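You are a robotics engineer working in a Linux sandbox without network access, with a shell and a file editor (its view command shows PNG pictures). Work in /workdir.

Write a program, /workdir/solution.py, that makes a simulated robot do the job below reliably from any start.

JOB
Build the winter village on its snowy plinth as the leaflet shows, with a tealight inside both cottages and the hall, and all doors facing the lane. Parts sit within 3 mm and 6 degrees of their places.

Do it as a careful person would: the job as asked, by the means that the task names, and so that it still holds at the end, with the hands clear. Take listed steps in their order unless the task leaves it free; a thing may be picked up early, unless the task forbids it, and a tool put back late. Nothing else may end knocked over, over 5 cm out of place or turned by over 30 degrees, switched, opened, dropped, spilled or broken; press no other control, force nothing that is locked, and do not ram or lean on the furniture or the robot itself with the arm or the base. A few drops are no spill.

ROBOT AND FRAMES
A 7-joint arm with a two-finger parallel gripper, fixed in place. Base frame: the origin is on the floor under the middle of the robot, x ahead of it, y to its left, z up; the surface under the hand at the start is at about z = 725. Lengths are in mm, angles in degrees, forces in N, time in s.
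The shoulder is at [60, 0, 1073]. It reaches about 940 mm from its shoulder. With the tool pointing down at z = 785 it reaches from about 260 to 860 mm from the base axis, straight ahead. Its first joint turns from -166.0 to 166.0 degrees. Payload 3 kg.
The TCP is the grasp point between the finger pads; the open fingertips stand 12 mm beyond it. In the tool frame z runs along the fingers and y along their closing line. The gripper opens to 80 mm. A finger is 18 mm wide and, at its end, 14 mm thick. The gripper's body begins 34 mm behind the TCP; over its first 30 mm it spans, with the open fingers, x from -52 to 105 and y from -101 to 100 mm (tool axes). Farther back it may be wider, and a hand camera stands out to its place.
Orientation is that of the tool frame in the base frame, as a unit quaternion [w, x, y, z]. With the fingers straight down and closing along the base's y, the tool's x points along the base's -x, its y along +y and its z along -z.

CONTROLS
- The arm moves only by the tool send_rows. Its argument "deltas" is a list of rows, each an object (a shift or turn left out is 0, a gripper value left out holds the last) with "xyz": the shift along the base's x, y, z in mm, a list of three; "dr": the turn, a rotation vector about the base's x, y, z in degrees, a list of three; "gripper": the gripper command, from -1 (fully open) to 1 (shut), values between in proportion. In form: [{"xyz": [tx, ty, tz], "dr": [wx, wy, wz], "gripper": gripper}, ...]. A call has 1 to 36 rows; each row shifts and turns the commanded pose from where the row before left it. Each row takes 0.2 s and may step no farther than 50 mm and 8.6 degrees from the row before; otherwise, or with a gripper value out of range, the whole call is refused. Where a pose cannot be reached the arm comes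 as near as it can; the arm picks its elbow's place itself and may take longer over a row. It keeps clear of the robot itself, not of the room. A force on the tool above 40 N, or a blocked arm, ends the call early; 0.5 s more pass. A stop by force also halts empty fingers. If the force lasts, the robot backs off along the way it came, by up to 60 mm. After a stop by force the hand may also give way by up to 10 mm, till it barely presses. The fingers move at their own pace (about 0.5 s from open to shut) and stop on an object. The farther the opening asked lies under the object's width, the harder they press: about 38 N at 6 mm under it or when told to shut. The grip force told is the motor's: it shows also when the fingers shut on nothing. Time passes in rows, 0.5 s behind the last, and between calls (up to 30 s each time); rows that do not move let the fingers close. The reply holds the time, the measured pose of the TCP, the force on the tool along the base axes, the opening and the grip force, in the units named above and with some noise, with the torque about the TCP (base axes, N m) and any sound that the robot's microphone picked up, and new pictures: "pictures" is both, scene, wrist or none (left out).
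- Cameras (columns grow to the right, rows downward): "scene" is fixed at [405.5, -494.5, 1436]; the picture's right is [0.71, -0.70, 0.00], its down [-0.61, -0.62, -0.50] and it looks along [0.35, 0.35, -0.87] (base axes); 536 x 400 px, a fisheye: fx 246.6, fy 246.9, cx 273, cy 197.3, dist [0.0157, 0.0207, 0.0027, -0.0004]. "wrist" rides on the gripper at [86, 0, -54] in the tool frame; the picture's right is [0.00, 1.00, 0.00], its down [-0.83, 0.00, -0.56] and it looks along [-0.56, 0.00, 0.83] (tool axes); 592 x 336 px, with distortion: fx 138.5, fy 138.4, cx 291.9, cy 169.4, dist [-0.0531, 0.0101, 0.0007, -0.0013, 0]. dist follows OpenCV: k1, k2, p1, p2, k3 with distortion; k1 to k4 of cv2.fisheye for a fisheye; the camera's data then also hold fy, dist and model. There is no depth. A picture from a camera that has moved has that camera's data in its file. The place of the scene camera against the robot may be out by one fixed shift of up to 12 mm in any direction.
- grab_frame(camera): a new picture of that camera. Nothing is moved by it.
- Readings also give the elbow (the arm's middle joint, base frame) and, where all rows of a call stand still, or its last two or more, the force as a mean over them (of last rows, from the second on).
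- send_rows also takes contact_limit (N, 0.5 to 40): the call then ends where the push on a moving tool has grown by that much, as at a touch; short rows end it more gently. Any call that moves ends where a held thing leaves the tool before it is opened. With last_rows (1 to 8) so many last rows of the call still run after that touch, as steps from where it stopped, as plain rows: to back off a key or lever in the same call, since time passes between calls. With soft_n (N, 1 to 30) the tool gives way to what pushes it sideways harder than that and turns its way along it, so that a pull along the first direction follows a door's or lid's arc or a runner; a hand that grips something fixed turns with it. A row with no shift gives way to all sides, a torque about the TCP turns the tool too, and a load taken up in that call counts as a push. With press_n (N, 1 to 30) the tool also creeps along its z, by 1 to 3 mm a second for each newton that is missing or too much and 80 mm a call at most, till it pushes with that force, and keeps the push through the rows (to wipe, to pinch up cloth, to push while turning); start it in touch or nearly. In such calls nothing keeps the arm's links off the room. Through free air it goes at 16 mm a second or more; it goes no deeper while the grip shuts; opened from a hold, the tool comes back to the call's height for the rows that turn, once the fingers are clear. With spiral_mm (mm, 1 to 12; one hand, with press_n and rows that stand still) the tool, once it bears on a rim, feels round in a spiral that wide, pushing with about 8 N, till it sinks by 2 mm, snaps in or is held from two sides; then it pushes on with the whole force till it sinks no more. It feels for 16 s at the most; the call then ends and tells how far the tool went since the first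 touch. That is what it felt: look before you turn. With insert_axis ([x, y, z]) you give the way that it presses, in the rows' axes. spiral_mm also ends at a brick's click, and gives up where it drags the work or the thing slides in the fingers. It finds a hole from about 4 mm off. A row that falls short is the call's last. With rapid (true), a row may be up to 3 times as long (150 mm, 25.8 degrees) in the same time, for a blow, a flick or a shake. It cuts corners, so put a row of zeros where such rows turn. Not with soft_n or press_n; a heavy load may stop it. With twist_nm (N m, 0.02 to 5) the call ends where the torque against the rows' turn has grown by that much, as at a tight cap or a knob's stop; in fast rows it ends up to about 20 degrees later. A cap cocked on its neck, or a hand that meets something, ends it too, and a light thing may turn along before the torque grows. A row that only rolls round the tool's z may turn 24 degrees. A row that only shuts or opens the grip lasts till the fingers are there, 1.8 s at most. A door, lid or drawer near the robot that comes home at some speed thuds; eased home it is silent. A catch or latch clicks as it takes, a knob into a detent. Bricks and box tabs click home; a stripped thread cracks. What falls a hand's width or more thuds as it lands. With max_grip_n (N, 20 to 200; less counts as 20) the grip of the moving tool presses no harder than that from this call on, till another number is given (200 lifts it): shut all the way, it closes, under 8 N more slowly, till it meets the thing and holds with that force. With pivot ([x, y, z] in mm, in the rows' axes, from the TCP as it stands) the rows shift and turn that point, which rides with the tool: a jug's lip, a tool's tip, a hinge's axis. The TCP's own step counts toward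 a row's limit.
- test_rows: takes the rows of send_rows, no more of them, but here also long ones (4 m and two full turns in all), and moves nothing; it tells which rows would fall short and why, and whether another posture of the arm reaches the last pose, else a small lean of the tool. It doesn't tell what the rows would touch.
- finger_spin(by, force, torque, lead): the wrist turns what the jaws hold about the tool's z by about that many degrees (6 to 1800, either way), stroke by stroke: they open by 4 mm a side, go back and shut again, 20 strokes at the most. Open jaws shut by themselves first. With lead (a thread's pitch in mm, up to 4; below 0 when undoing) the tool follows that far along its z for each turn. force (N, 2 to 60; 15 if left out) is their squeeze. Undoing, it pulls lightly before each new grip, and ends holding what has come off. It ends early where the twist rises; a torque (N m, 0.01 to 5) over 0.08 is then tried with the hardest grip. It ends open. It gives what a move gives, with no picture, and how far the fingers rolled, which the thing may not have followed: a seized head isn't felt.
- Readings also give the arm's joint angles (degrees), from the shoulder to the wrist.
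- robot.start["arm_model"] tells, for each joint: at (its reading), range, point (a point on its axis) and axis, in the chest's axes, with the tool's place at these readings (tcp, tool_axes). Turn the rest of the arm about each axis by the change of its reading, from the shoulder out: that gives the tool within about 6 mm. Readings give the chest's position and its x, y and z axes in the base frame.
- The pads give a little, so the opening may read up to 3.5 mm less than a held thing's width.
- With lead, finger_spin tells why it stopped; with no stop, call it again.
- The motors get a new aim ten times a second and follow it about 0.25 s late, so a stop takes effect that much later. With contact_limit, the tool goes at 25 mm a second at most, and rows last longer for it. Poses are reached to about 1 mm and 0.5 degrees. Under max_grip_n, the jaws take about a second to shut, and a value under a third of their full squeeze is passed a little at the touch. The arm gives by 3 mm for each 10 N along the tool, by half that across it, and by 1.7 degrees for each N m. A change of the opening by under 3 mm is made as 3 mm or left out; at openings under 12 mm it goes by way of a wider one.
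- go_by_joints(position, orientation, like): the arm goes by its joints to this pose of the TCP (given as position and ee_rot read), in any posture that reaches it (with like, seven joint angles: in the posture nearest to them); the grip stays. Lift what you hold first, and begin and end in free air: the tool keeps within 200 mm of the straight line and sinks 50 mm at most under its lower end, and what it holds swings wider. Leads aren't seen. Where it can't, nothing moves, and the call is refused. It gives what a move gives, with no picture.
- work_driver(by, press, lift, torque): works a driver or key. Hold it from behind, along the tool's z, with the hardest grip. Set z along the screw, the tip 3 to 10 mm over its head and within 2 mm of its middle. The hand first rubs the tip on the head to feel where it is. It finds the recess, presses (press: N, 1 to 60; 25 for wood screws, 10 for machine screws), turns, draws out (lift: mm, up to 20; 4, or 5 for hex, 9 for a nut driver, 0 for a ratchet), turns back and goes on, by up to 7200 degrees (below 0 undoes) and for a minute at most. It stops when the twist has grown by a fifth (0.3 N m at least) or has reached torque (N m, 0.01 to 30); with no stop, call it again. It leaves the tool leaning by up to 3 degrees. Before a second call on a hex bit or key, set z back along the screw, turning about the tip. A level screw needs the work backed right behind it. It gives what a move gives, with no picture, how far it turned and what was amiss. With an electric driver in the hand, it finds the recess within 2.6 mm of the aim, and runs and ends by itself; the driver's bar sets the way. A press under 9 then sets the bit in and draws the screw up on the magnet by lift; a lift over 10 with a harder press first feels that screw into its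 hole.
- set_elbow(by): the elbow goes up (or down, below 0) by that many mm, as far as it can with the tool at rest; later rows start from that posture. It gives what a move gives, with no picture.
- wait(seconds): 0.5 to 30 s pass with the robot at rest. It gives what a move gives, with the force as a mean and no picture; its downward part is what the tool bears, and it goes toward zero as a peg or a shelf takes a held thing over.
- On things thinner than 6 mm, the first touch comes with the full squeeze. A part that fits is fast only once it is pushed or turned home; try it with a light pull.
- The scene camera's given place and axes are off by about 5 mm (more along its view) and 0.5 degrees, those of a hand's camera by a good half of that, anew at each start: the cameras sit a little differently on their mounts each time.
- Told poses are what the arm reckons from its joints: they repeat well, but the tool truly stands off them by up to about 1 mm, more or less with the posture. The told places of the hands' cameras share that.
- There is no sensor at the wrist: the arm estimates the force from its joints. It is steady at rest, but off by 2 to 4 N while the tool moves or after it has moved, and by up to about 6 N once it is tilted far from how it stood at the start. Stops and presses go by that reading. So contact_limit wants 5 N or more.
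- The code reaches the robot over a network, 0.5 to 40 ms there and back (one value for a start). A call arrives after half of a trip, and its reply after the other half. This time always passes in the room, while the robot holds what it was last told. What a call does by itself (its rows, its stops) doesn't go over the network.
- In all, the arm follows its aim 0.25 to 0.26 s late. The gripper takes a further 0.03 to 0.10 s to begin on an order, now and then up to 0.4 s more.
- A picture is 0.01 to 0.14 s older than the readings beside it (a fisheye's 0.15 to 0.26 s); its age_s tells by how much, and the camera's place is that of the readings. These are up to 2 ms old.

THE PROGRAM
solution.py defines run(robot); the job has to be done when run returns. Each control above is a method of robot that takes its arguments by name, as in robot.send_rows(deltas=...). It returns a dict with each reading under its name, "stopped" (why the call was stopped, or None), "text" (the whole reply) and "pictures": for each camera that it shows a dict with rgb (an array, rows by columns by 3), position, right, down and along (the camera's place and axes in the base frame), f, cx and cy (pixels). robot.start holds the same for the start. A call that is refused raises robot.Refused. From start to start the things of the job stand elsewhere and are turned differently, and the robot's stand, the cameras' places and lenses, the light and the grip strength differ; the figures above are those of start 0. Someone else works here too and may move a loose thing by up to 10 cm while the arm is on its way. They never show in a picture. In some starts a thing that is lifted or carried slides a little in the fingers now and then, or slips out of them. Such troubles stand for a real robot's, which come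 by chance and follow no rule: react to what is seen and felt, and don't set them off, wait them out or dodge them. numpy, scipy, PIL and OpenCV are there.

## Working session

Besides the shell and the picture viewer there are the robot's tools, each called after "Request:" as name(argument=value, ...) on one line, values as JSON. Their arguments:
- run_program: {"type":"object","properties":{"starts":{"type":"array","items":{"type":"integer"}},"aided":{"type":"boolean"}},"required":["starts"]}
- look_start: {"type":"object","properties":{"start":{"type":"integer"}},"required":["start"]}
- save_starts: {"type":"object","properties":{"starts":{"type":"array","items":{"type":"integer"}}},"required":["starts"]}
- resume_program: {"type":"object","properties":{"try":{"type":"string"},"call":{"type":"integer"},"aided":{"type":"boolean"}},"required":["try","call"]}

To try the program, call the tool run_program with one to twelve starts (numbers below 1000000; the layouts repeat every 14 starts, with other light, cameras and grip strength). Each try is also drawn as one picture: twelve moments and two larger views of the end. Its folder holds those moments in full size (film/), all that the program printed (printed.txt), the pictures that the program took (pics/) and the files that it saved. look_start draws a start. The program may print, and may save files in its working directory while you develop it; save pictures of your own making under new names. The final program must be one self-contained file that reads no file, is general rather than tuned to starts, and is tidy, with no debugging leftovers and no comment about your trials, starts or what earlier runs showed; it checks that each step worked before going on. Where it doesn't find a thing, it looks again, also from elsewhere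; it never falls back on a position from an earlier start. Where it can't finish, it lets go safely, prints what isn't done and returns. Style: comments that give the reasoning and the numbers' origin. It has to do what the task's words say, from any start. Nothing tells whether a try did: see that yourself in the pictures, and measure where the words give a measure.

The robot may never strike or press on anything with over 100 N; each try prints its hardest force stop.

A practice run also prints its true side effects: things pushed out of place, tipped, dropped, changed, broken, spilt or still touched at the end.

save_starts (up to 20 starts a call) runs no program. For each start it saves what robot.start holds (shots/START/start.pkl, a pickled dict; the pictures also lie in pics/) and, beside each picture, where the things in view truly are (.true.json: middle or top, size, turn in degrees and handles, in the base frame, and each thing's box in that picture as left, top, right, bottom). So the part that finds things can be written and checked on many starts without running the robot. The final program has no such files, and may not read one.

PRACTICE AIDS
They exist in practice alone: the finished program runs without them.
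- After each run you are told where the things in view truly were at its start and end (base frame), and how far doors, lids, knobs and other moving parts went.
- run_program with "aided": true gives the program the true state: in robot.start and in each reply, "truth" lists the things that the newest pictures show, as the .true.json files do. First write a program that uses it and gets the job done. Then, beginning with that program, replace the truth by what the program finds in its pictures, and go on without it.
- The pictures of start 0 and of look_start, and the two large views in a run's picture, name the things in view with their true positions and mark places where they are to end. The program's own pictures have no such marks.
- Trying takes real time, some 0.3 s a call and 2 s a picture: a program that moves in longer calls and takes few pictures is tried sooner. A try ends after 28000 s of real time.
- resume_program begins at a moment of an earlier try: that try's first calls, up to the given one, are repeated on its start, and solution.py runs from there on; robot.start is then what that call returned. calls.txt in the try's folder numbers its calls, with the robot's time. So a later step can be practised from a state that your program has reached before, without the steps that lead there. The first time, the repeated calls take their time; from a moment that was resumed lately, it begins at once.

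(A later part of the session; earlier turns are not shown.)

```bash
cd /workdir; cat src/00*.py src/10*.py src/20*.py
```

```text
"""Builds the winter village on its plinth, step by step as the leaflet shows.

The hand's camera is calibrated on the plinth and the parts are found by colour and outline. Each
part is then measured again from close by, gripped, measured in the hand together with the plinth,
and lowered into its recess, which leaves it 0.8 mm of play a side. Lengths are in mm, angles in
degrees, and poses are 4 x 4 matrices in the base frame unless said otherwise.
"""
import collections
import functools
import itertools

import cv2
import numpy as np
from scipy.spatial import ConvexHull
from scipy.spatial.transform import Rotation


# ---------------------------------------------------------------------------------- geometry

def frame(position=(0, 0, 0), yaw=0.0, pitch=0.0):
    """The pose at a position, turned about z and then about its own y."""
    pose = np.eye(4)
    pose[:3, :3] = Rotation.from_euler('ZY', [yaw, pitch], degrees=True).as_matrix()
    pose[:3, 3] = position
    return pose


def tool_frame(position=(0, 0, 0), yaw=0.0, lean=0.0):
    """A pose of the TCP. The camera faces towards yaw; lean swings the fingers that way."""
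    return frame(position, yaw, 180 - lean)


def carry(pose, points):
    return np.asarray(points, float) @ pose[:3, :3].T + pose[:3, 3]


def invert(pose):
    return np.linalg.inv(pose)


def nudge(pose, step):
    """The pose shifted by step[:3] and turned about its origin by the rotation vector step[3:]."""
    moved = pose.copy()
    moved[:3, 3] += step[:3]
    if len(step) > 3:
        moved[:3, :3] = Rotation.from_rotvec(step[3:], degrees=True).as_matrix() @ pose[:3, :3]
    return moved


def step_between(start, end):
    """The step for which nudge(start, step) is end."""
    turn = Rotation.from_matrix(end[:3, :3] @ start[:3, :3].T).as_rotvec(degrees=True)
    return np.r_[end[:3, 3] - start[:3, 3], turn]


def raised(pose, height):
    return nudge(pose, np.array([0.0, 0.0, height]))


def yaw_of(pose):
    """The turn about z, read from the y axis, which stays level when the tool leans."""
    return np.degrees(np.arctan2(-pose[0, 1], pose[1, 1]))


def wrap(angle):
    return (angle + 180) % 360 - 180


def unit(vectors):
    return vectors / np.maximum(np.linalg.norm(vectors, axis=-1, keepdims=True), 1e-9)


def box(width, depth, bottom, top, x=0.0, y=0.0):
    return np.array([[x + i * width / 2, y + j * depth / 2, z]
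                     for i in (-1, 1) for j in (-1, 1) for z in (bottom, top)])


def ring(diameter, z, x=0.0, y=0.0, corners=32):
    angles = np.arange(corners) * 2 * np.pi / corners
    return np.c_[x + diameter / 2 * np.cos(angles), y + diameter / 2 * np.sin(angles),
                 np.full(corners, z)]


def rectangle(width, depth, z, x=0.0, y=0.0):
    return np.array([[x + i * width / 2, y + j * depth / 2, z]
                     for i, j in ((1, 1), (-1, 1), (-1, -1), (1, -1))])


def lathe(*profile):
    """The corners of a turned solid, from (diameter, height) pairs."""
    return np.vstack([ring(diameter, z) for diameter, z in profile])


def prism(section, length, axis):
    """The corners of a solid with the given (across, z) section that runs along x or y."""
    corners = np.array([[end, across, z] for across, z in section for end in (-length / 2, length / 2)])
    return corners if axis == 'x' else corners[:, [1, 0, 2]]


def edge_samples(start, end, left, right, spacing):
    """Rows of point, direction and the two faces' normals along an edge, clear of its corners."""
    length = np.linalg.norm(end - start)
    count = max(1, int(length / spacing) - 1)
    along = (np.arange(count) + 1) / (count + 1)
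    points = start + along[:, None] * (end - start)
    return np.c_[points, np.tile(np.r_[(end - start) / length, left, right], (count, 1))]


class Solid:
    """A convex piece of a thing, in one colour."""

    def __init__(self, corners, colour=None):
        self.hull = ConvexHull(corners)
        self.corners = self.hull.points[self.hull.vertices]
        self.planes = np.unique(self.hull.equations.round(4), axis=0)
        self.colour = colour

    def edges(self, spacing):
        normals, rows = self.hull.equations[:, :3], []
        for face, neighbours in enumerate(self.hull.neighbors):
            for corner, other in enumerate(neighbours):
                if other > face and normals[face] @ normals[other] < 0.9999:
                    ends = self.hull.points[np.delete(self.hull.simplices[face], corner)]
                    rows.append(edge_samples(*ends, normals[face], normals[other], spacing))
        return np.vstack(rows)

    def distance(self, points):
        """How far points lie outside (a little short of the truth beyond edges and corners)."""
        return (points @ self.planes[:, :3].T + self.planes[:, 3]).max(axis=-1)

    def hides(self, points, eye, grow):
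        """Whether the solid, grown by so much, lies on the lines of sight from eye to points."""
        depth = points @ self.planes[:, :3].T + self.planes[:, 3] - grow
        rate = (eye - points) @ self.planes[:, :3].T
        crossing = -depth / np.where(np.abs(rate) < 1e-9, 1e-9, rate)
        enter = np.where(rate <= -1e-9, crossing, 0).max(axis=1).clip(0)
        leave = np.where(rate > -1e-9, crossing, 1).min(axis=1).clip(None, 1)
        return enter < leave


class Shape:
    """Solids, plus rims: closed anticlockwise lines on faces that look up, such as openings."""

    def __init__(self, solids, rims=(), spacing=2.0):
        self.solids = [Solid(corners, colour) for colour, corners in solids]
        self.rims = rims
        self.corners = np.vstack([solid.corners for solid in self.solids])
        self.low, self.high = self.corners.min(axis=0), self.corners.max(axis=0)
        self.middle = (self.low + self.high) / 2
        self.size = np.linalg.norm(self.corners - self.middle, axis=1).max()
        rows = [solid.edges(spacing) for solid in self.solids]
        up = np.array([0.0, 0.0, 1.0])
        for rim in rims:
            for start, end in zip(rim, np.roll(rim, -1, axis=0)):
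                rows.append(edge_samples(start, end, up, unit(np.cross(up, end - start)), spacing))
        self.edges = np.vstack(rows)
        self.outline = np.vstack([self.corners, self.edges[:, :3]])

    def distance(self, points):
        return np.min([solid.distance(points) for solid in self.solids], axis=0)

    def hides(self, points, eye, grow):
        return np.any([solid.hides(points, eye, grow) for solid in self.solids], axis=0)

    def seen_edges(self, eye):
        """The edge samples that show from eye: outlines and sharp creases that nothing covers."""
        sight = unit(eye - self.edges[:, :3])
        left, right = ((self.edges[:, i:i + 3] * sight).sum(axis=1) for i in (6, 9))
        sharp = (self.edges[:, 6:9] * self.edges[:, 9:]).sum(axis=1) < 0.85
        edges = self.edges[(np.maximum(left, right) > 0) & (sharp | (left * right < 0))]
        return edges[~self.hides(edges[:, :3], eye, -0.1)]



class Thing:
    """A shape where it is believed to be; kind tells more of a part."""

    def __init__(self, kind, pose):
        self.kind, self.shape, self.pose = kind, getattr(kind, 'shape', kind), pose

    @property
    def middle(self):
        return carry(self.pose, self.shape.middle)

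    @property
    def corners(self):
        return carry(self.pose, self.shape.corners)

    def distance_to(self, point):
        """Over the table, from the thing's middle."""
        return np.linalg.norm(self.middle[:2] - point[:2])

    def gap_to(self, other, limit):
        """The least distance to another thing (below 0 where they overlap), or limit if it is more."""
        if np.linalg.norm(self.middle - other.middle) < self.shape.size + other.shape.size + limit:
            into = invert(other.pose) @ self.pose
            for shape, points in ((other.shape, carry(into, self.shape.outline)),
                                  (self.shape, carry(invert(into), other.shape.corners))):
                near = points[((points > shape.low - abs(limit)) & (points < shape.high + abs(limit))).all(axis=1)]
                if len(near):
                    limit = min(limit, shape.distance(near).min())
        return limit


# ---------------------------------------------------------------------------- the hand and kit

FULL_GAP = 80.0
CAMERA_PLACE = (86, 0, -54)
TABLE = 725.0           # as told; the plinth's pictures refine it
# Kept from each joint's end for the corrections that follow a plan. The elbow needs little, since
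# the arm can swing it aside.
JOINT_RESERVE = np.array([8, 8, 8, 2, 8, 5, 6])


@functools.lru_cache(maxsize=None)
def fingers(gap):
    """The pads (told: 18 x 14, ending 12 beyond the TCP) and the shanks that flare behind them."""
    solids = []
    for side in (-1, 1):
        solids.append(box(18, 14, -10, 12, y=side * (gap / 2 + 7)))
        solids.append(np.vstack([rectangle(18, 12, -9, y=side * (gap / 2 + 9)),
                                 rectangle(22, 24, -35, y=side * (gap / 2 + 18))]))
    return Shape([(None, solid) for solid in solids], spacing=3)


@functools.lru_cache(maxsize=None)
def hand_outline(gap):
    """What the hand covers in its own pictures."""
    return Shape([(None, box(60, 202, -100, -35))] + [(None, s.corners) for s in fingers(gap).solids], spacing=50)


# The told extents of the gripper's body, split into the pieces that the scene camera shows.
HAND_BODY = Shape([(None, corners) for corners in (
    np.vstack([rectangle(46, 202, -34), rectangle(64, 204, -100)]),      # palm
    box(30, 48, -100, -42, x=-38),                                       # box at its back
    box(36, 34, -86, -44, x=90),                                         # camera
    box(90, 16, -112, -72, x=45),                                        # camera's stalk
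    box(110, 204, -165, -100), box(130, 130, -280, -165))], spacing=5)   # wrist

# Two opposite faces to pinch: the tool's yaws on the part, the width between the faces, how far
# they run to either side of the middle (0 on turned parts), and their bottom and top.
Faces = collections.namedtuple('Faces', 'yaws width run bottom top')
# Spots (x, z) on a front wall's marks and beside them, and the weights of log red, green and blue
# by which the marks stand out by about 1.
Front = collections.namedtuple('Front', 'marks plain weights')
ACROSS_X, ACROSS_Y, ANY_SIDE, ALL_ROUND = (90, 270), (0, 180), range(0, 360, 90), range(0, 360, 15)


class Kind:
    """A sort of part, measured from pictures. Its origin is the middle of its foot.

    period is the turn after which its outline repeats (0: round), depth how far its foot ends under
    the top that it is set into, and front tells the wall with the door, which looks along -y.
    """

    def __init__(self, name, solids, rims=(), period=0, faces=(), depth=7.0, front=None, spacing=2.0):
        self.name, self.period, self.faces, self.depth, self.front = name, period, faces, depth, front
        self.shape = Shape(solids, rims, spacing)
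        self.colours = sorted({solid.colour for solid in self.shape.solids} - {None})

    def footprint(self, colour):
        """The outline from above of the pieces in one colour, and the heights at which it holds."""
        corners = np.vstack([solid.corners for solid in self.shape.solids if solid.colour == colour])
        reach = np.linalg.norm(corners[:, :2], axis=1)
        widest = corners[reach > reach.max() - 0.7, 2]
        heights = (widest.min() + 2, widest.max() - 2) if np.ptp(widest) > 30 else (widest.mean(),)
        return corners[ConvexHull(corners[:, :2]).vertices], heights


def walls(name, colour, width, depth, faces, front):
    """An open box, 62 high, with walls of 4."""
    return Kind(name, [(colour, box(width, depth, 0, 62))], [rectangle(width - 8, depth - 8, 62)],
                180, faces, front=front)


def cottage(colour, weights):
    # The brown door hardly shows on red, but only the front has windows in a gable wall.
    return walls(f'{colour} cottage', colour, 58, 76,
                 [Faces(ACROSS_X, 58, 38, 12, 62), Faces(ACROSS_Y, 76, 29, 12, 62)],
                 Front([(-12, 48), (12, 48), (12, 28)], [(-12, 59), (0, 58), (12, 59), (12, 10), (0, 10)], weights))


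def roof(name, length, ridge, axis):
    """Two slopes on a spigot that fits the walls; it is taken by its chimney."""
    spigot = (length - 15.6, 48.4) if axis == 'x' else (48.4, length - 15.6)
    top = ridge + 18
    return Kind(name, [('white', prism([(0, ridge), (-32, 8.5), (32, 8.5), (-31, 7), (31, 7)], length, axis)),
                       ('brown', box(16, 16, ridge - 10, top - 2)), ('white', box(16.5, 16.5, top - 2, top)),
                       (None, box(*spigot, 0, 7.5))], period=180, faces=[Faces(ANY_SIDE, 16, 8, ridge - 8, top)])


CHURCH_DOOR = Front(*([(x, z) for x in (-out, out) for z in (14, 20, 26)] for out in (3, 15)), (0, -0.5, 0))
SOCKET = 27.6
TEALIGHT = Kind('tealight', [('white', lathe((38, 0), (38, 20))), ('amber', lathe((5.5, 20), (8, 26), (1, 36)))],
                faces=[Faces(ALL_ROUND, 38, 0, 0, 20)], depth=11.0)
RED, BLUE = cottage('red', (0, 0.7, 0)), cottage('blue', (1, 0, -1))
HALL = walls('hall', 'cream', 100, 58, [Faces(ACROSS_Y, 58, 50, 12, 62)], CHURCH_DOOR)
SHORT_ROOF, LONG_ROOF = roof('short roof', 82, 41, 'y'), roof('long roof', 106, 43, 'x')
TOWER = Kind('tower', [('cream', box(42, 42, 0, 88))], [rectangle(SOCKET, SOCKET, 88)], 90,
             [Faces(ANY_SIDE, 42, 21, 40, 88)], front=CHURCH_DOOR)
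BELFRY = Kind('belfry', [('brown', box(38, 38, 7, 39)), (None, box(26, 26, 0, 7.5))],
              [rectangle(SOCKET, SOCKET, 39)], 90, [Faces(ANY_SIDE, 38, 19, 10, 39)])
SPIRE = Kind('spire', [('teal', np.vstack([box(41, 41, 7, 18), rectangle(5, 5, 59)])), (None, box(26, 26, 0, 7.5)),
                       ('amber', lathe((2, 60), (5.4, 62), (5.4, 63.5), (2, 65.4)))],
             period=90, faces=[Faces(ANY_SIDE, 41, 20, 7, 18)])
LAMP = Kind('lamp', [('black', lathe((24, 0), (24, 7), (6, 10))), ('black', lathe((5, 8), (5, 56))),
                     ('amber', lathe((15, 55), (15, 66.5))), ('black', lathe((17, 66.5), (17, 67.2), (1, 76)))],
            faces=[Faces(ALL_ROUND, 17, 0, 55, 67)])
FIR = Kind('fir', [('brown', lathe((30, 0), (30, 9))), ('green', lathe((36, 11), (36, 21), (18, 31))),
                   ('green', lathe((28, 31.5), (28, 39), (13.5, 50))), ('green', lathe((20, 50), (20, 58), (1.5, 75)))],
           faces=[Faces(ALL_ROUND, 20, 0, 50, 58)])
# Only a hand that lies along the fence has room in front of the church, so it is pinched endwise.
FENCE = Kind('fence', [('white', box(80, 18, 0, 7)), ('brown', box(75, 4, 7, 35.5))],
             period=180, faces=[Faces(ACROSS_X, 75, 2, 10, 33), Faces(ACROSS_Y, 4, 37, 10, 33)])

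# The leaflet's steps 2 to 8: each part, its x and y on the plinth, and the step it stands on, if
# any. The lane lies on the plinth's -y side, so no part is turned against the plinth.
Step = collections.namedtuple('Step', 'name kind x y on', defaults=[None])
STEPS = [
    Step("red cottage's tealight", TEALIGHT, -165, 40), Step("hall's tealight", TEALIGHT, 34, 50),
    Step("blue cottage's tealight", TEALIGHT, 168, 40),
    Step('red cottage', RED, -165, 40), Step('hall', HALL, 34, 50), Step('blue cottage', BLUE, 168, 40),
    Step("red cottage's roof", SHORT_ROOF, -165, 40, 'red cottage'), Step("hall's roof", LONG_ROOF, 34, 50, 'hall'),
    Step("blue cottage's roof", SHORT_ROOF, 168, 40, 'blue cottage'),
    Step('tower', TOWER, -62, 50), Step('belfry', BELFRY, -62, 50, 'tower'), Step('spire', SPIRE, -62, 50, 'belfry'),
    Step('fence', FENCE, -35, -62), Step('left lamp', LAMP, -118, -62), Step('right lamp', LAMP, 75, -68),
    Step('left fir', FIR, -190, -62), Step('middle fir', FIR, 108, -20), Step('right fir', FIR, 185, -62)]
PLINTH_TOP, RECESS_FLOOR, WELL_FLOOR, PLAY = 22.0, 15.0, 11.0, 0.8


def recess(step):
    """The rim of the recess that takes a step's part: its foot, with the play all round."""
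    width, depth = np.ptp(step.kind.shape.solids[0].corners[:, :2], axis=0) + 2 * PLAY
    if step.kind.period:
        return rectangle(width, depth, PLINTH_TOP, step.x, step.y)
    return ring(width, PLINTH_TOP, step.x, step.y, corners=24)


RECESSES = [recess(step) for step in STEPS if step.on is None and step.kind is not TEALIGHT]
PLINTH = Kind('plinth', [('white', box(440, 200, 0, PLINTH_TOP))], RECESSES, period=360, spacing=4.0)
# An A3 card that stands like a tent; its printed side looks along -y.
LEAFLET = Kind('leaflet', [('white', prism([(-98, 0), (97, 0), (22, 278), (25, 278)], 420, 'x'))],
               period=360, spacing=8.0)
```

```bash
cd /workdir; cat src/30*.py src/40*.py
```

```text
# ------------------------------------------------------------------------------------ pictures

CLEAR_EDGE = 0.08       # contrast from which an edge stands well above the pictures' grain


class Camera:
    """The hand's camera: its lens, and its true place on the tool as far as it is known."""

    def __init__(self, start):
        picture = start['pictures']['wrist']
        self.focal = np.array([picture['f'], picture.get('fy', picture['f'])])
        # The told centre counts from the first pixel's corner, arrays from its middle.
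        self.centre = np.array([picture['cx'], picture['cy']]) - 0.5
        self.dist = np.array(picture['dist'], float)
        self.told_mount = frame(CAMERA_PLACE)
        self.told_mount[:3, :3] = told_pose(start)[:3, :3].T @ self.axes(picture)
        self.mount = self.told_mount.copy()

    @staticmethod
    def axes(picture):
        return Rotation.from_matrix(np.c_[picture['right'], picture['down'], picture['along']]).as_matrix()

    def project(self, points):
        """Pixels of points given in the camera's frame; those behind it fall far outside."""
        k1, k2, p1, p2, k3 = self.dist
        depth = np.maximum(points[..., 2], 1e-3)
        x, y = (np.clip(points[..., i] / depth, -4, 4) for i in (0, 1))
        r2 = x * x + y * y
        gain = 1 + r2 * (k1 + r2 * (k2 + r2 * k3))
        return np.stack([x * gain + 2 * p1 * x * y + p2 * (r2 + 2 * x * x),
                         y * gain + p1 * (r2 + 2 * y * y) + 2 * p2 * x * y], -1) * self.focal + self.centre

    def rays(self, pixels):
        flat = ((np.asarray(pixels, float) - self.centre) / self.focal).reshape(-1, 1, 2)
        ideal = cv2.undistortPointsIter(flat, np.eye(3), self.dist, None, None, (cv2.TERM_CRITERIA_COUNT, 30, 0))
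        return np.c_[ideal.reshape(-1, 2), np.ones(len(flat))]


def told_pose(reply):
    pose = frame(reply['position'])
    pose[:3, :3] = Rotation.from_quat(np.roll(reply['ee_rot'], -1)).as_matrix()
    return pose


def sample(image, pixels):
    """The image, interpolated at pixels of any leading shape."""
    flat = pixels.reshape(-1, 2).astype(np.float32)
    rows = np.pad(flat, ((0, 1024 - len(flat) % 1024), (0, 0))).reshape(-1, 1024, 2)
    values = cv2.remap(image, rows, None, cv2.INTER_CUBIC, borderMode=cv2.BORDER_REPLICATE)
    return values.reshape(-1, *image.shape[2:])[:len(flat)].reshape(*pixels.shape[:-1], *image.shape[2:])


class View:
    """One picture of the hand's camera, with the pose of the tool and of its fingers."""

    def __init__(self, camera, reply):
        picture = reply['pictures']['wrist']
        self.camera = camera
        # The picture's axes are told more finely than the tool's quaternion.
        self.tool = frame(reply['position'])
        self.tool[:3, :3] = camera.axes(picture) @ camera.told_mount[:3, :3].T
        self.hand = hand_outline(round(reply['finger_gap']))
        self.rgb = cv2.GaussianBlur(picture['rgb'].astype(np.float32) / 255, (0, 0), 0.6)
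        # Lenses blur light, not its coded values: edges lie true only in linear light.
        self.light = cv2.GaussianBlur((picture['rgb'].astype(np.float32) / 255) ** 2.2, (0, 0), 0.6)
        self.colours = None

    def free(self):
        """1 where the picture looks past the hand, 0 on the hand and along the border."""
        rows, columns = self.light.shape[:2]
        pixels = np.stack(np.meshgrid(np.arange(1.5, columns, 4), np.arange(1.5, rows, 4)), -1)
        far = carry(self.camera.mount, 300 * self.camera.rays(pixels))
        hidden = self.hand.hides(far, self.camera.mount[:3, 3], 2).reshape(pixels.shape[:2])
        hidden[[0, -1]] = hidden[:, [0, -1]] = True
        return cv2.resize((~hidden).astype(np.uint8), (columns, rows), interpolation=cv2.INTER_NEAREST)

    @property
    def pose(self):
        return self.tool @ self.camera.mount

    def project(self, points):
        return self.camera.project(carry(invert(self.pose), points))

    def shows(self, points, others=()):
        """Whether points are in the picture and hidden by neither the hand nor other things."""
        pixels = self.project(points)
        seen = ((pixels > 5) & (pixels < np.array(self.rgb.shape[1::-1]) - 6)).all(axis=1)
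        eye = self.pose[:3, 3]
        for shape, pose in [(self.hand, self.tool)] + [(other.shape, other.pose) for other in others]:
            back = invert(pose)
            seen[seen] = ~shape.hides(carry(back, points[seen]), carry(back, eye), 1.5)
        return seen

    def paint(self, image, corner, points, value):
        """Fills the outline of points in a cutting of the picture that begins at corner."""
        outline = cv2.convexHull(((self.project(points) - corner).clip(-2000, 2000) * 16).round().astype(np.int32))
        cv2.fillConvexPoly(image, outline, value, shift=4)

    def find_edges(self, points, directions, reach):
        """Looks for the edge near each point, across its direction and up to reach pixels away.

        Returns the pixels found, the normals searched along and the edges' contrast.
        """
        pixels = self.project(points)
        along = unit(self.project(points + 0.5 * directions) - pixels)
        normals = along[:, ::-1] * (1, -1)
        offsets = np.arange(-reach - 1, reach + 1.1, 0.25)
        lines = pixels[:, None] + offsets[:, None] * normals[:, None]
        profile = sum(sample(self.light, lines + k * along[:, None]) for k in (-1, 0, 1)) / 3
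        slope = np.linalg.norm(profile[:, 4:] - profile[:, :-4], axis=2)
        offsets = offsets[2:-2]
        # Contrast is judged against the local light, so that dark edges count like bright ones.
        contrast = slope / np.sqrt(profile[:, 2:-2].mean(axis=2).clip(0) + 0.01)
        peaks = (slope[:, 1:-1] >= slope[:, :-2]) & (slope[:, 1:-1] > slope[:, 2:])
        merit = peaks * np.sqrt(contrast[:, 1:-1]) * np.exp(-0.5 * (offsets[1:-1] / reach) ** 2)
        rows, best = np.arange(len(points)), merit.argmax(axis=1) + 1
        before, peak, after = (slope[rows, best + k] for k in (-1, 0, 1))
        shift = offsets[best] + 0.125 * np.clip((after - before) / (2 * peak - before - after + 1e-9), -1, 1)
        return pixels + shift[:, None] * normals, normals, contrast[rows, best] * (merit.max(axis=1) > 0)


def edges_in(view, thing, others):
    """The thing's edge samples that a view shows, in the thing's own frame."""
    eye = view.pose[:3, 3]
    edges = thing.shape.seen_edges(carry(invert(thing.pose), eye))
    return edges[view.shows(carry(thing.pose, edges[:, :3]), in_the_way(others, eye, thing))]


def in_sight(view, thing, others):
    """The share of the thing's edges that a view shows, of those that face it."""
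    return len(edges_in(view, thing, others)) / len(thing.shape.seen_edges(carry(invert(thing.pose), view.pose[:3, 3])))


def in_the_way(others, eye, thing):
    """Those of the other things that come near the line of sight to a thing."""
    sight = thing.middle - eye

    def is_near(other):
        along = np.clip((other.middle - eye) @ sight / (sight @ sight), 0, 1)
        return np.linalg.norm(eye + along * sight - other.middle) < other.shape.size + thing.shape.size

    return [other for other in others if other is not thing and is_near(other)]


def fit(thing, views, spread, others=(), reaches=(3, 2, 1.3), axes=np.eye(3), calibrate=False):
    """Moves a thing till its edges lie on those in the views; returns the share of them that do.

    spread tells how far the pose may be out, along and about the given axes. With calibrate, the
    camera's place on the tool is fitted as well. Round by round, edges are sought less far away.
    """
    camera, probe = views[0].camera, 0.05
    freedoms = np.kron(np.eye(2), axes.T) * np.array(spread)[:, None]
    # The camera's place is told to about 3 mm and 0.3 degrees.
    slack = np.diag([3, 3, 3, 0.3, 0.3, 0.3]) if calibrate else np.zeros((0, 6))
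    first, amounts, share = thing.pose, np.zeros(6 + len(slack)), 0.0
    if calibrate:
        amounts[6:] = step_between(camera.told_mount, camera.mount) / slack.diagonal()
    shown = [(view, edges) for view in views if len(edges := edges_in(view, thing, others)) >= 8]
    for reach in reaches if shown else ():
        misses, rates, weights = [], [], []
        for view, edges in shown:
            local, points = edges[:, :3], carry(thing.pose, edges[:, :3])
            found, normals, contrast = view.find_edges(points, edges[:, 3:6] @ thing.pose[:3, :3].T, reach)
            pixels = view.project(points)
            moved = [view.project(carry(nudge(thing.pose, probe * step), local)) for step in freedoms]
            moved += [camera.project(carry(invert(view.tool @ nudge(camera.mount, probe * step)), points))
                      for step in slack]
            rates.append(((np.array(moved) - pixels) * normals).sum(axis=2).T / probe)
            misses.append(((found - pixels) * normals).sum(axis=1))
            weights.append(np.clip(contrast / CLEAR_EDGE, 0, 1) ** 2)
        misses, rates, weights = (np.concatenate(rows) for rows in (misses, rates, weights))
        change = np.zeros(len(amounts))
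        for _ in range(8):
            # Far misses are other edges. Neighbouring samples err alike, so each counts for a pixel.
            trust = weights / (1 + ((misses - rates @ change) / (reach / 4)) ** 2)
            change = np.linalg.solve((rates.T * trust) @ rates + np.eye(len(amounts)),
                                     (rates.T * trust) @ misses - amounts)
        amounts += change
        thing.pose = nudge(first, amounts[:6] @ freedoms)
        if calibrate:
            camera.mount = nudge(camera.told_mount, amounts[6:] @ slack)
        share = np.mean(weights * (np.abs(misses - rates @ change) < 0.6))
    return share


# ------------------------------------------------------------------------------ finding things

# Hue and its spread in the plane of log(red / green) and log(blue / green), measured against grey.
HUES = {'red': (0, 12), 'brown': (-33, 20), 'cream': (-72, 14), 'amber': (-70, 20),
        'green': (-137, 13), 'teal': (-161, 10), 'blue': (132, 25)}
SNOW_TO_MAT = 3.2       # how much brighter the plinth is than the grey mat
LEAST_MERIT = 0.15
SHARP_RANGE = 600.0     # from farther away a small part covers too few pixels to tell


def ramp(values, start, end):
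    return np.clip((values - start) / (end - start), 0, 1)


def grid(pose, width, depth, cell):
    """Rows of points that cover a rectangle round the pose's origin."""
    x, y = np.meshgrid(np.arange(-width / 2, width / 2 + 1, cell), np.arange(-depth / 2, depth / 2 + 1, cell))
    return carry(pose, np.stack([x, y, 0 * x], -1))


def mosaic(views, images, points, others=()):
    """The mean of the views' images at a grid of points; near views count more."""
    flat = points.reshape(-1, 3)
    total, weight = np.zeros(len(flat)), np.full(len(flat), 0.02)
    for view, image in zip(views, images):
        trust = ramp(np.linalg.norm(flat - view.pose[:3, 3], axis=1), SHARP_RANGE + 150, 200) ** 2
        near = np.flatnonzero(trust)
        pixels = view.project(flat[near])
        seen = sample(view.free, pixels) > 0
        for other in others:
            back = invert(other.pose)
            seen &= ~other.shape.hides(carry(back, flat[near]), carry(back, view.pose[:3, 3]), 3)
        total[near[seen]] += trust[near[seen]] * sample(image, pixels[seen])
        weight[near[seen]] += trust[near[seen]]
    return (total / weight).reshape(points.shape[:2]).astype(np.float32)


def match_plans(layers, points, yaws):
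    """How well plans fit their mosaics at each point of the grid, and at which of the yaws.

    A layer is a mosaic with a plan: outlines painted over one another, each with 1 where the
    mosaic should be high, -1 where it should be low, or 0.
    """
    across = points[0, 1] - points[0, 0]
    cell, turn = np.linalg.norm(across), np.degrees(np.arctan2(across[1], across[0]))
    matches = np.zeros((len(yaws), *points.shape[:2]), np.float32)
    for match, yaw in zip(matches, yaws):
        for flat, plan in layers:
            half = int(np.linalg.norm(plan[0][0], axis=1).max() / cell) + 1
            shades = np.zeros((2 * half + 1, 2 * half + 1), np.float32)
            for outline, shade in plan:
                corners = carry(frame(yaw=yaw - turn), outline)[:, :2] / cell + half
                cv2.fillConvexPoly(shades, (corners * 16).round().astype(np.int32), shade, shift=4)
            shades /= np.where(shades > 0, (shades > 0).sum(), (shades < 0).sum())
            match += cv2.filter2D(flat, -1, shades, borderType=cv2.BORDER_CONSTANT)
    return matches.max(axis=0), np.array(yaws)[matches.argmax(axis=0)]


def best_places(layers, points, yaws, count=1):
    match, yaw = match_plans(layers, points, yaws)
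    peaks = np.flatnonzero((match == cv2.dilate(match, np.ones((7, 7)))) & (match >= 0.4 * match.max()))
    peaks = peaks[np.argsort(-match.flat[peaks])][:count]
    return [frame(points.reshape(-1, 3)[peak], yaw.flat[peak]) for peak in peaks]


def widened(outline, by):
    """A round or rectangular outline, moved outwards by so much."""
    half = np.abs(outline[:, :2]).max(axis=0)
    return outline * (*((half + by).clip(0) / half), 0)


def find_plinth(views, height):
    """Seeks a bright slab with dark recesses, which needs no knowledge of the light."""
    points = grid(frame([450, 100, height + PLINTH_TOP]), 1500, 1700, 5)
    blues = [np.log(view.light[..., 2] + 0.02) for view in views]
    flat = mosaic(views, [blue - cv2.blur(blue, (61, 61)) for blue in blues], points)
    plan = [(rectangle(490, 250, 0), -1), (rectangle(440, 200, 0), 1)] + [(rim, -1) for rim in RECESSES]
    return raised(best_places([(flat, plan)], points, range(0, 360, 3))[0], -PLINTH_TOP)


class Table:
    """The grey mat with the kit on it. Its y points away from the robot, at the wall behind it."""

    def __init__(self, plinth, views, shoulder):
        self.plinth, self.leaflet = plinth, []
        away = np.sign(plinth.pose[:2, 1] @ (plinth.pose[:2, 3] - shoulder[:2]))
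        self.pose, self.size = frame(plinth.pose[:3, 3], yaw_of(plinth.pose) + 90 - 90 * away), (900, 400)
        # The light's colour is the same in all pictures, and the snow shows it.
        snow = np.median(np.vstack([self.snow_in(view) for view in views]), axis=0)
        self.cast = snow / snow[1]

    def snow_in(self, view):
        points = raised(self.plinth.pose, PLINTH_TOP)
        points = grid(points, 420, 180, 15).reshape(-1, 3)
        return sample(view.light, view.project(points[view.shows(points)]))

    def colours(self, view):
        """For each colour, how well each pixel of the view has it (0 to 1)."""
        if view.colours is None:
            light = view.light / self.cast
            light = np.log(light / self.exposure(view, light) + 0.02)
            red, blue, shade = light[..., 0] - light[..., 1], light[..., 2] - light[..., 1], light.mean(axis=2)
            strength, hue = np.hypot(red, blue), np.degrees(np.arctan2(blue, red))
            found = {name: ramp(strength, 0.12, 0.3) * np.exp(-0.25 * (wrap(hue - middle) / spread) ** 4)
                     for name, (middle, spread) in HUES.items()}
            found['amber'] *= ramp(shade, -1.2, -0.6)
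            found['white'] = ramp(strength, 0.3, 0.18) * ramp(shade, 0.25, 0.6)
            found['black'] = ramp(strength, 0.4, 0.25) * ramp(shade, -0.5, -1.1)
            found['mat'] = ramp(strength, 0.18, 0.1) * ramp(np.abs(shade + 0.2), 0.9, 0.7)
            view.colours = {name: image.astype(np.float32) for name, image in found.items()}
        return view.colours

    def exposure(self, view, light):
        """How bright the mat is in this picture: each one is exposed anew."""
        points = grid(self.pose, *self.size, 20).reshape(-1, 3)
        points = points[np.linalg.norm(points - view.pose[:3, 3], axis=1) < SHARP_RANGE]
        spots = sample(light, view.project(points[view.shows(points, [self.plinth, *self.leaflet])])).clip(1e-3)
        grey = spots[np.ptp(np.log(spots), axis=1) < 0.15]
        if len(grey) >= 20:
            return np.median(grey)
        snow = self.snow_in(view)
        return np.median(snow[:, 1]) / SNOW_TO_MAT if len(snow) >= 20 else np.median(light)

    def measure(self, views):
        """Finds the rectangle that holds the most mat and the least else."""
        cell = 10.0
        points = grid(self.pose, 1800, 1200, cell)
        mat = mosaic(views, [self.colours(view)['mat'] for view in views], points, self.leaflet)
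        for thing in (self.plinth, *self.leaflet):
            mat[thing.shape.distance(carry(invert(thing.pose), points) + (0, 0, 1)) < 10] = 1
        best, middle = (-np.inf,), np.array(mat.shape[::-1]) // 2
        for turn in np.arange(-15, 15.1, 0.5):
            turned = cv2.warpAffine(mat, cv2.getRotationMatrix2D(middle.astype(float), turn, 1), mat.shape[::-1]) - 0.45
            spans = [slice(at - 10, at + 10) for at in middle]
            for axis in (0, 1) * 2:
                gains = turned[spans[1]].sum(axis=0) if axis == 0 else turned[:, spans[0]].sum(axis=1)
                sums, at = np.r_[0, gains.cumsum()], middle[axis]
                spans[axis] = slice(sums[:at].argmin(), at + sums[at:].argmax())
            best = max(best, (turned[spans[1], spans[0]].sum(), turn, spans), key=lambda entry: entry[0])
        _, turn, spans = best
        centre = (np.array([span.start + span.stop - 1 for span in spans]) / 2 - middle) * cell
        self.pose = self.pose @ frame(yaw=turn) @ frame([*centre, 0])
        self.size = tuple((span.stop - span.start) * cell for span in spans)

    def find_leaflet(self, views):
        """Seeks the white card's lower edge behind the plinth; tells how well its outline fits."""
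        points = grid(self.pose, *self.size, 5)
        white = mosaic(views, [self.colours(view)['white'] for view in views], points)
        white[self.plinth.shape.distance(carry(invert(self.plinth.pose), points) + (0, 0, 1)) < 20] = 0
        plan = [(rectangle(470, 80, 0, y=-87), -1), (rectangle(420, 50, 0, y=-72), 1)]
        foot = best_places([(white, plan)], points, yaw_of(self.pose) + np.arange(-30, 31))[0]
        # White parts beside it mislead along that edge, so its ends are sought higher up.
        face = foot @ frame([0, -38, 140]) @ frame(yaw=90, pitch=-66.6) @ frame(yaw=-90)
        strip = mosaic(views, [self.colours(view)['white'] for view in views], grid(face, 900, 100, 5)).mean(axis=0)
        shift = 5 * np.convolve(strip, np.ones(85), 'same').argmax() - 450
        leaflet = Thing(LEAFLET, foot @ frame([shift, 0, 0]))
        self.leaflet = [leaflet]
        return fit(leaflet, views, upright(LEAFLET, 10, 2), reaches=(5, 3, 2))

    def inside(self, points):
        """How far points lie inside the mat's edges."""
        return (np.array(self.size) / 2 - np.abs(carry(invert(self.pose), points)[..., :2])).min(axis=-1)

    def likeness(self, thing, views, others=()):
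        """How well the thing's colours fill its outline in the views and end there (up to 1).

        None if no view shows enough of it.
        """
        paints = thing.kind.colours
        sums, weights = np.zeros((2, len(paints))), np.zeros((2, len(paints)))
        for view in views:
            eye = view.pose[:3, 3]
            pixels = view.project(carry(thing.pose, thing.shape.corners))
            low = np.maximum(pixels.min(axis=0) - 5, 0).astype(int)
            high = np.minimum(pixels.max(axis=0) + 6, view.free.shape[::-1]).astype(int)
            distance = np.linalg.norm(thing.middle - eye)
            if (high - low < 8).any() or distance > SHARP_RANGE + thing.shape.size or np.abs(pixels).max() > 1500:
                continue
            window = np.s_[low[1]:high[1], low[0]:high[0]]
            labels, free = np.zeros(high[::-1] - low[::-1], np.uint8), view.free[window].copy()
            for solid in thing.shape.solids:
                if solid.colour:
                    view.paint(labels, low, carry(thing.pose, solid.corners), paints.index(solid.colour) + 1)
            for rim in thing.shape.rims:
                # The ground shows through an open box.
                openings = np.zeros((2, *free.shape), np.uint8)
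                for opening, outline in zip(openings, (rim, rim * (1, 1, 0))):
                    view.paint(opening, low, carry(thing.pose, outline), 1)
                free[openings.all(axis=0)] = 0
            for other in in_the_way(others, eye, thing):
                # A nearer thing hides this one. A farther one only says nothing about its surround.
                cover = np.zeros_like(free)
                for solid in other.shape.solids:
                    view.paint(cover, low, carry(other.pose, solid.corners), 1)
                in_front = other.shape.hides(carry(invert(other.pose), thing.middle[None]),
                                             carry(invert(other.pose), eye), thing.shape.size / 2)[0]
                free[(cover > 0) & ((in_front and other.kind is not PLINTH) | (labels == 0))] = 0
            free = free > 0
            if (free & (labels > 0)).sum() < 0.35 * max((labels > 0).sum(), 20):
                continue
            near, far = (cv2.dilate(labels, np.ones((k, k), np.uint8)) > 0 for k in (3, 7))
            for index, paint in enumerate(paints):
                image = self.colours(view)[paint][window]
                for side, region in enumerate((labels == index + 1, far & ~near)):
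                    sums[side, index] += image[region & free].sum()
                    weights[side, index] += (region & free).sum()
        if not weights[0].any():
            return None
        # Small marks such as a chimney or a flame count for more than their area.
        fill, spill = sums / np.maximum(weights, 1)
        return np.average(fill - spill, weights=np.sqrt(weights[0]))

    def merit(self, thing, views, others, shift=4):
        """Fits a standing part to the nearest views; tells how well its outline and colours agree."""
        near = sorted(views, key=lambda view: np.linalg.norm(view.pose[:3, 3] - thing.middle))[:8]
        edges = fit(thing, near, upright(thing.kind, shift, 5), others, reaches=(4, 3, 2, 1.3, 1.3))
        likeness = self.likeness(thing, near, others)
        return None if likeness is None else likeness * edges

    def candidates(self, kind, count, views, others, points):
        """The likeliest upright places of a kind of part on a grid of points, each with its merit."""
        free = self.inside(points) > -10
        for other in others:
            free &= other.shape.distance(carry(invert(other.pose), points) + (0, 0, 10)) > 0
        layers = []
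        for colour in kind.colours:
            # A point inside a part has the part's colour from wherever it is seen.
            outline, heights = kind.footprint(colour)
            images = [self.colours(view)[colour] for view in views]
            flat = np.min([mosaic(views, images, points + (0, 0, z), self.leaflet) for z in heights], axis=0)
            plan = [(widened(outline, by), shade) for by, shade in ((11, -1), (2, 0), (-2, 1))]
            layers.append((flat * free, plan + [(widened(rim, -5), 0) for rim in kind.shape.rims]))
        things = [Thing(kind, pose) for pose in best_places(layers, points, range(0, kind.period or 1, 6), count)]
        return [(self.merit(thing, views, others) or 0, thing) for thing in things]

    def find_parts(self, kinds, views, others, around=None):
        """One upright part for each of kinds, as far as the views show them; the surest claim first."""
        wanted, found = collections.Counter(kinds), []
        # A part that was moved is within 100 mm of where it stood.
        points = grid(self.pose, *self.size, 4) if around is None else grid(
            frame([*around[:2], self.pose[2, 3]]), 360, 360, 3)
        entries = [entry for kind, count in wanted.items()
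                   for entry in self.candidates(kind, count + 3, views, others, points)]
        for merit, thing in sorted(entries, key=lambda entry: -entry[0]):
            if merit > LEAST_MERIT and wanted[thing.kind] and not any(overlap(thing, other) for other in found):
                wanted[thing.kind] -= 1
                found.append(thing)
        return found


def overlap(thing, other):
    """Whether two things would stand deep in one another."""
    return thing.distance_to(other.middle) < 15 or thing.gap_to(other, 1) < -4


def door_signs(part, views, others):
    """For each turn that might put the door in its place, how strongly it shows there (about 1).

    A wall counts as seen where a millimetre of it covers 0.14 pixels even when foreshortened.
    """
    marks, plain, weights = part.kind.front
    signs = {}
    for turn in range(0, 360, part.kind.period):
        pose = part.pose @ frame(yaw=turn)
        spots, best = carry(pose, [(x, part.shape.low[1], z) for x, z in marks + plain]), 0.14
        for view in views:
            sight = view.pose[:3, 3] - spots.mean(axis=0)
            clarity = view.camera.focal[0] * (-pose[:3, 1] @ sight) / (sight @ sight)
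            if clarity > best and view.shows(spots, in_the_way(others, view.pose[:3, 3], part)).all():
                tones = np.log(sample(view.light, view.project(spots)).clip(0) + 0.005) @ weights
                signs[turn], best = np.median(tones[:len(marks)]) - np.median(tones[len(marks):]), clarity
    return signs


def upright(kind, shift, turn):
    """How far the pose of a thing that stands on a known level may be out."""
    return [shift, shift, 0.01, 0.01, 0.01, turn if kind.period else 0.01]
```

```bash
cd /workdir; cat src/50*.py src/60*.py
```

```text
# ----------------------------------------------------------------------------------------- arm

class Kinematics:
    """The arm's model, to tell what it reaches and to choose postures with the elbow up."""

    def __init__(self, start):
        model = start['arm_model']
        chest, axes = np.array(start['chest position']), np.array(start['chest axes'])
        self.zero = np.array(model['at'])
        self.low, self.high = np.array(model['range']).T
        self.points = chest + np.array(model['point']) @ axes
        self.axes = np.array(model['axis']) @ axes
        self.tool = frame(chest + np.array(model['tcp']) @ axes)
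        self.tool[:3, :3] = Rotation.from_matrix((np.array(model['tool_axes']) @ axes).T).as_matrix()
        self.shoulder = self.points[0]

    def forward(self, joints):
        """The TCP's pose, and a point and the direction of each joint's axis."""
        turns = Rotation.from_rotvec(self.axes * np.radians(joints - self.zero)[:, None]).as_matrix()
        moved, points, axes = np.eye(4), [], []
        for turn, point, axis in zip(turns, self.points, self.axes):
            points.append(carry(moved, point))
            axes.append(moved[:3, :3] @ axis)
            moved[:3, 3] += moved[:3, :3] @ (point - turn @ point)
            moved[:3, :3] = moved[:3, :3] @ turn
        return moved @ self.tool, np.array(points), np.array(axes)

    def azimuth(self, point):
        return np.degrees(np.arctan2(*(point[1::-1] - self.shoulder[1::-1])))

    def posture(self, pose):
        """Joint angles for a pose, well inside their ranges; None if there are none."""
        azimuth, middle = self.azimuth(pose[:3, 3]), (self.low[6] + self.high[6]) / 2
        joints = np.array([azimuth, 30, 0, 115, 0, 35, middle + wrap(azimuth - yaw_of(pose) - middle)])
        step = np.ones(7)
        for _ in range(30):
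            tool, points, axes = self.forward(joints)
            # 300 mm of shift weigh as much as a radian of turn.
            miss = step_between(tool, pose) * np.repeat([1 / 300, np.pi / 180], 3)
            if np.abs(miss).max() < 0.002 and abs(step[2]) < 0.5:
                # Under 40 degrees at the elbow the arm is as good as stretched.
                return joints if joints[3] > 40 else None
            rates = np.vstack([np.cross(axes, tool[:3, 3] - points).T / 300, axes.T])
            inverse = rates.T @ np.linalg.inv(rates @ rates.T + 1e-3 * np.eye(6))
            # The spare freedom draws the third joint towards zero, where the elbow is highest.
            pull = -0.3 * np.radians(joints) * (np.arange(7) == 2)
            step = np.degrees(inverse @ (miss - rates @ pull) + pull)
            joints = np.clip(joints + step * min(1, 25 / (np.abs(step).max() + 1e-9)),
                             self.low + JOINT_RESERVE, self.high - JOINT_RESERVE)
        return None


class Setback(Exception):
    """An attempt went wrong; the message tells how."""


class Arm:
    """Moves, grips and takes pictures. Every move starts from the pose that was last measured."""

    def __init__(self, robot):
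        self.robot, self.reply = robot, robot.start
        self.kinematics, self.camera = Kinematics(robot.start), Camera(robot.start)

    @property
    def pose(self):
        return told_pose(self.reply)

    @property
    def joints(self):
        return np.array(self.reply['joint angles'])

    @property
    def gap(self):
        return self.reply['finger_gap']

    def send(self, rows, **options):
        """Runs rows until one is stopped or falls short; tells whether all of them ran."""
        for first in range(0, len(rows), 36):
            self.reply = self.robot.send_rows(deltas=rows[first:first + 36], **options)
            if self.reply['stopped'] or 'out of reach' in self.reply['text']:
                return False
        return True

    def rows_along(self, poses, pace=45.0):
        """Rows through poses, each of at most pace mm and 8.4 degrees."""
        rows, last = [], self.pose
        for pose in poses:
            step = step_between(last, pose)
            count = int(max(np.linalg.norm(step[:3]) / pace, np.linalg.norm(step[3:]) / 8.4)) + 1
            rows += [{'xyz': list(step[:3] / count), 'dr': list(step[3:] / count)}] * count
            last = pose
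        return rows

    def move(self, *poses, pace=45.0, **options):
        """Goes through poses in free air."""
        if not self.send(self.rows_along(poses, pace), **options):
            raise Setback(self.reply['stopped'] or 'a pose is out of reach')

    def settle(self, pose, within=0.3):
        """Goes to a pose nearby and takes out what the joints' friction leaves of the move."""
        for _ in range(4):
            miss = step_between(self.pose, pose)
            if np.linalg.norm(miss[:3]) < within and np.linalg.norm(miss[3:]) < 0.3:
                break
            self.move(pose, pace=10)

    def swing(self, pose):
        """Goes to a pose by the joints, with the elbow up; tells whether there is such a way."""
        joints = self.kinematics.posture(pose)
        if joints is None:
            return False
        try:
            self.reply = self.robot.go_by_joints(
                position=list(pose[:3, 3]), like=list(joints),
                orientation=list(np.roll(Rotation.from_matrix(pose[:3, :3]).as_quat(), 1)))
        except self.robot.Refused:
            return False
        if self.reply['stopped']:
            raise Setback(self.reply['stopped'])
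        return True

    def follow(self, legs, goal):
        """Goes along a route's legs, rising or sinking between them, and on to goal."""
        # A pose that stands twice makes a still row, in which the lagging arm turns the corner.
        legs = [[leg[0], *leg] for leg in legs]
        for number, poses in enumerate((sum(legs[:-1], []), legs[-1] + [legs[-1][-1], goal])):
            arrived = self.send(self.rows_along(poses))
            if self.reply['stopped']:
                raise Setback(self.reply['stopped'])
            if number == 0 and poses and (not arrived or abs(self.joints[2]) > 15):
                # Rows let the elbow drift aside till joints run out; on the ring it is raised with little sway.
                self.swing(poses[-1])
            elif not arrived:
                self.swing(legs[-1][-1])
                self.move(goal)

    def open(self, gap):
        self.send([{'gripper': float(np.clip(1 - 2 * gap / FULL_GAP, -1, 1))}])

    def shut(self):
        self.send([{'gripper': 1.0}])

    def look(self):
        """A picture at rest: the still row outlasts the picture's age."""
        self.send([{}], pictures='wrist')
        return View(self.camera, self.reply)


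# ------------------------------------------------------------------------------------ planning

LEANS = (0, 12, -12, 24, -24, 35, -35, 45, -45)
PAD = np.array([[x, 0, z] for x in np.arange(-8.5, 9) for z in np.arange(-9.5, 12)])    # a point per mm^2
TIP_ROOM = 2.0          # between the fingertips and what lies under them, whose height is well known
ROOM_WORTH = 0.6        # what ample room for the hand is worth against a full grip
HEADROOM = 20.0         # over things on the way; rows cut their corners by about half of that

# A way to hold a part, with all the poses of the tool on it that the part's symmetry makes alike.
Grip = collections.namedtuple('Grip', 'merit width poses')
# The tool's pose on the part, and the turn on its seat that leaves the hand the most room.
Plan = collections.namedtuple('Plan', 'merit width grip turn')


def opening(width):
    """Wide enough for the errors of a close look, without reaching far towards the neighbours."""
    return min(width + 12, FULL_GAP)


def hand_at(tool, gap):
    return [Thing(fingers(round(gap)), tool), Thing(HAND_BODY, tool)]


def firmness(faces, tool):
    """How well pads at this pose hold the faces (up to 1); x runs along the faces."""
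    x, _, z = carry(tool, PAD).T
    # A turned part is touched along a line, which the pads' give widens to a few millimetres.
    touch = (np.abs(x) <= max(faces.run, 3)) & (z >= faces.bottom) & (z <= faces.top)
    if touch.sum() < 30:
        return 0.0
    return np.sqrt(touch.mean()) - abs(x[touch].mean()) / 80 - abs(x[touch].mean() - tool[0, 3]) / 60


@functools.lru_cache(maxsize=None)
def grips(kind):
    """The ways to hold a kind of part so that it can be set into its seat, the best first."""
    part, found = Thing(kind, frame()), []
    repeat = 360 if kind.front else kind.period or 15
    for faces, lean in itertools.product(kind.faces, LEANS):
        shifts = (0, -0.6 * faces.run, 0.6 * faces.run) if faces.run > 15 else (0, -4, 4)
        for first, shift in itertools.product([yaw for yaw in faces.yaws if yaw < faces.yaws[0] + repeat], shifts):
            options = []
            for height in np.arange(faces.top + 10, faces.bottom, -1.0):
                tool = tool_frame([shift, 0, height], 0, lean)
                pads, body = hand_at(frame(yaw=first) @ tool, faces.width + 4)
                merit = firmness(faces, tool)
                # A lower grip has less room round it, so it is kept only if it holds better.
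                if (merit > (options[-1][0] + 0.01 if options else 0.25) and body.gap_to(part, 5) > 4
                        and pads.gap_to(part, 2) > 1.5 and pads.corners[:, 2].min() > kind.depth + TIP_ROOM - 0.01):
                    options.append((merit, tool))
            for merit, tool in options[::-4]:
                poses = [frame(yaw=yaw) @ tool for yaw in range(first, first + 360, repeat)]
                # A wide grip leaves the open fingers little room, and a leaning hand strains the wrist.
                found.append(Grip(merit - abs(lean) / 120 - 0.3 * (faces.width > 70), faces.width, poses))
    return sorted(found, key=lambda grip: -grip.merit)


class Planner:
    """Chooses grips and ways that keep the hand off everything on and behind the table."""

    def __init__(self, table, kinematics):
        self.table, self.kinematics = table, kinematics
        # The mat's far edge, where the wall stands, is found to about 10 mm.
        wall = Shape([(None, box(3000, 100, -100, 1500, y=table.size[1] / 2 + 40))], spacing=500)
        top = Shape([(None, box(3000, 3000, -100, 0))], spacing=500)
        self.bounds = [Thing(wall, table.pose), Thing(top, table.pose)]

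    def room(self, tool, gap, things):
        """How freely the hand stands: 1 with ample room, 0 or less where it might touch."""
        room = 1.0
        for piece, least, ample in zip(hand_at(tool, gap), (1.5, 4), (7, 16)):
            for thing in (*things, *self.bounds):
                distance = piece.gap_to(thing, ample)
                if least < distance < ample:
                    # Heights are known better than places, so less is needed underneath.
                    distance = max(distance, Thing(piece.shape, raised(piece.pose, ample - least)).gap_to(thing, ample))
                room = min(room, (distance - least) / (ample - least))
                if room <= 0:
                    return room
        return room

    def reaches(self, tool):
        """Whether the arm gets to a pose with its forearm clear of the leaflet."""
        joints = self.kinematics.posture(tool)
        if joints is None:
            return False
        points = self.kinematics.forward(joints)[1]
        forearm = np.linspace(points[3], points[5], 8)
        # The links are some 130 mm thick.
        return all(thing.shape.distance(carry(invert(thing.pose), forearm)).min() > 75 for thing in self.table.leaflet)

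    def best_pose(self, base, grip, things, liking):
        """Of a grip's poses on a part at base, the best that the arm reaches, and what it lacks."""
        rated = []
        for pose in grip.poses:
            room = self.room(base @ pose, opening(grip.width), things)
            if room > 0:
                rated.append((ROOM_WORTH * (1 - room) + liking(base @ pose), pose))
        for lack, pose in sorted(rated, key=lambda entry: entry[0]):
            if all(self.reaches(raised(base @ pose, height)) for height in (0, 130)):
                return lack, pose
        return None

    def plan(self, part, goal, things, failed=()):
        """The best grip that both takes a part and sets it at goal, unlike the poses that failed."""
        others, best = [thing for thing in things if thing is not part], None

        def for_picking(tool):
            steps = [step_between(tool, pose) for pose in failed]
            return self.strain(tool) + 0.3 * sum(np.linalg.norm(step * np.repeat([1, 0.5], 3)) < 5 for step in steps)

        def for_placing(tool):
            # Facing the plinth's middle, the camera sees the most of it.
            inwards = unit(self.table.plinth.middle - tool[:3, 3])
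            return self.strain(tool) + 0.04 * (1 + tool[:2, 0] @ inwards[:2])

        for grip in grips(part.kind):
            if best and grip.merit < best.merit + 0.1:
                break
            place = self.best_pose(goal, grip, others, for_placing)
            if place and not (best and grip.merit - place[0] <= best.merit):
                pick = self.best_pose(part.pose, grip, others, for_picking)
                if pick and not (best and grip.merit - place[0] - pick[0] <= best.merit):
                    best = Plan(grip.merit - place[0] - pick[0], grip.width, pick[1], place[1] @ invert(pick[1]))
        return best

    def twist(self, tool):
        """The tool's yaw against the arm's plane, counted from the middle of the last joint's range."""
        middle = (self.kinematics.low[6] + self.kinematics.high[6]) / 2
        return wrap(yaw_of(tool) - self.kinematics.azimuth(tool[:3, 3]) + middle)

    def strain(self, tool):
        return 0.05 * (self.twist(tool) / 150) ** 2

    def legs(self, start, goal, ring):
        """Legs of poses to goal: by way of a ring round the shoulder, with the tool upright on it."""
        stops = []
        for tool in (start, goal):
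            tilt = Rotation.from_matrix((frame(yaw=-yaw_of(tool)) @ tool @ tool_frame())[:3, :3]).as_rotvec(True)
            stops.append(np.r_[np.linalg.norm(tool[:2, 3] - self.kinematics.shoulder[:2]),
                               self.kinematics.azimuth(tool[:3, 3]), self.twist(tool), tilt])
        if ring:
            stops[1:1] = [np.r_[np.clip(stop[0], *ring), stop[1:3], 0, 0, 0] for stop in stops]
        yaw = yaw_of(start) - stops[0][1] - stops[0][2]

        def pose_of(radius, azimuth, twist, *tilt):
            place = carry(frame(self.kinematics.shoulder, azimuth), [radius, 0, 0])
            return frame(place, azimuth + twist + yaw) @ nudge(frame(), np.r_[0, 0, 0, tilt]) @ tool_frame()

        legs = []
        for first, last in zip(stops, stops[1:]):
            # Steps that one row can take.
            change = np.abs(last - first + (0, 0, last[1] - first[1], 0, 0, 0))
            count = int(max(np.linalg.norm(change[:2] / (43, 4.5)), np.linalg.norm(change[2:]) / 8)) + 1
            legs.append([pose_of(*point) for point in np.linspace(first, last, count + 1)])
        return legs

    def route(self, start, goal, pieces, things, floor):
        """Level legs to goal, each as low as lets the pieces (given in the tool's frame) pass things.

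        floor is the height that the pieces keep over everywhere. None if there is no such way.
        """
        def is_clear(tool):
            moved = [Thing(piece.shape, tool @ piece.pose) for piece in pieces]
            # Grips beside the leaflet and the wall are tight, so only the hand's least room is asked there.
            return (min(piece.corners[:, 2].min() for piece in moved) >= floor
                    and all(piece.gap_to(thing, HEADROOM) >= HEADROOM for piece in moved for thing in things)
                    and all(piece.gap_to(thing, 3) >= 3 for piece in moved for thing in self.table.leaflet + self.bounds))

        def levelled(leg, level):
            for pose in leg:
                while not is_clear(raised(pose, level - pose[2, 3])) and level < ceiling:
                    level += 10
            return [raised(pose, level - pose[2, 3]) for pose in leg]

        step = step_between(start, goal)
        near = np.linalg.norm(step[:2]) < 120 and np.linalg.norm(step[3:]) < 30
        best, ceiling = None, 1150
        for ring in ([None] if near else []) + [(420, 540), (340, 420)]:
            legs = [levelled(leg, floor) for leg in self.legs(start, goal, ring)]
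            top = max(leg[0][2, 3] for leg in legs)
            if top < ceiling:
                # Another way has to be clearly lower to be worth it.
                best, ceiling = legs, top - 40
        return best
```

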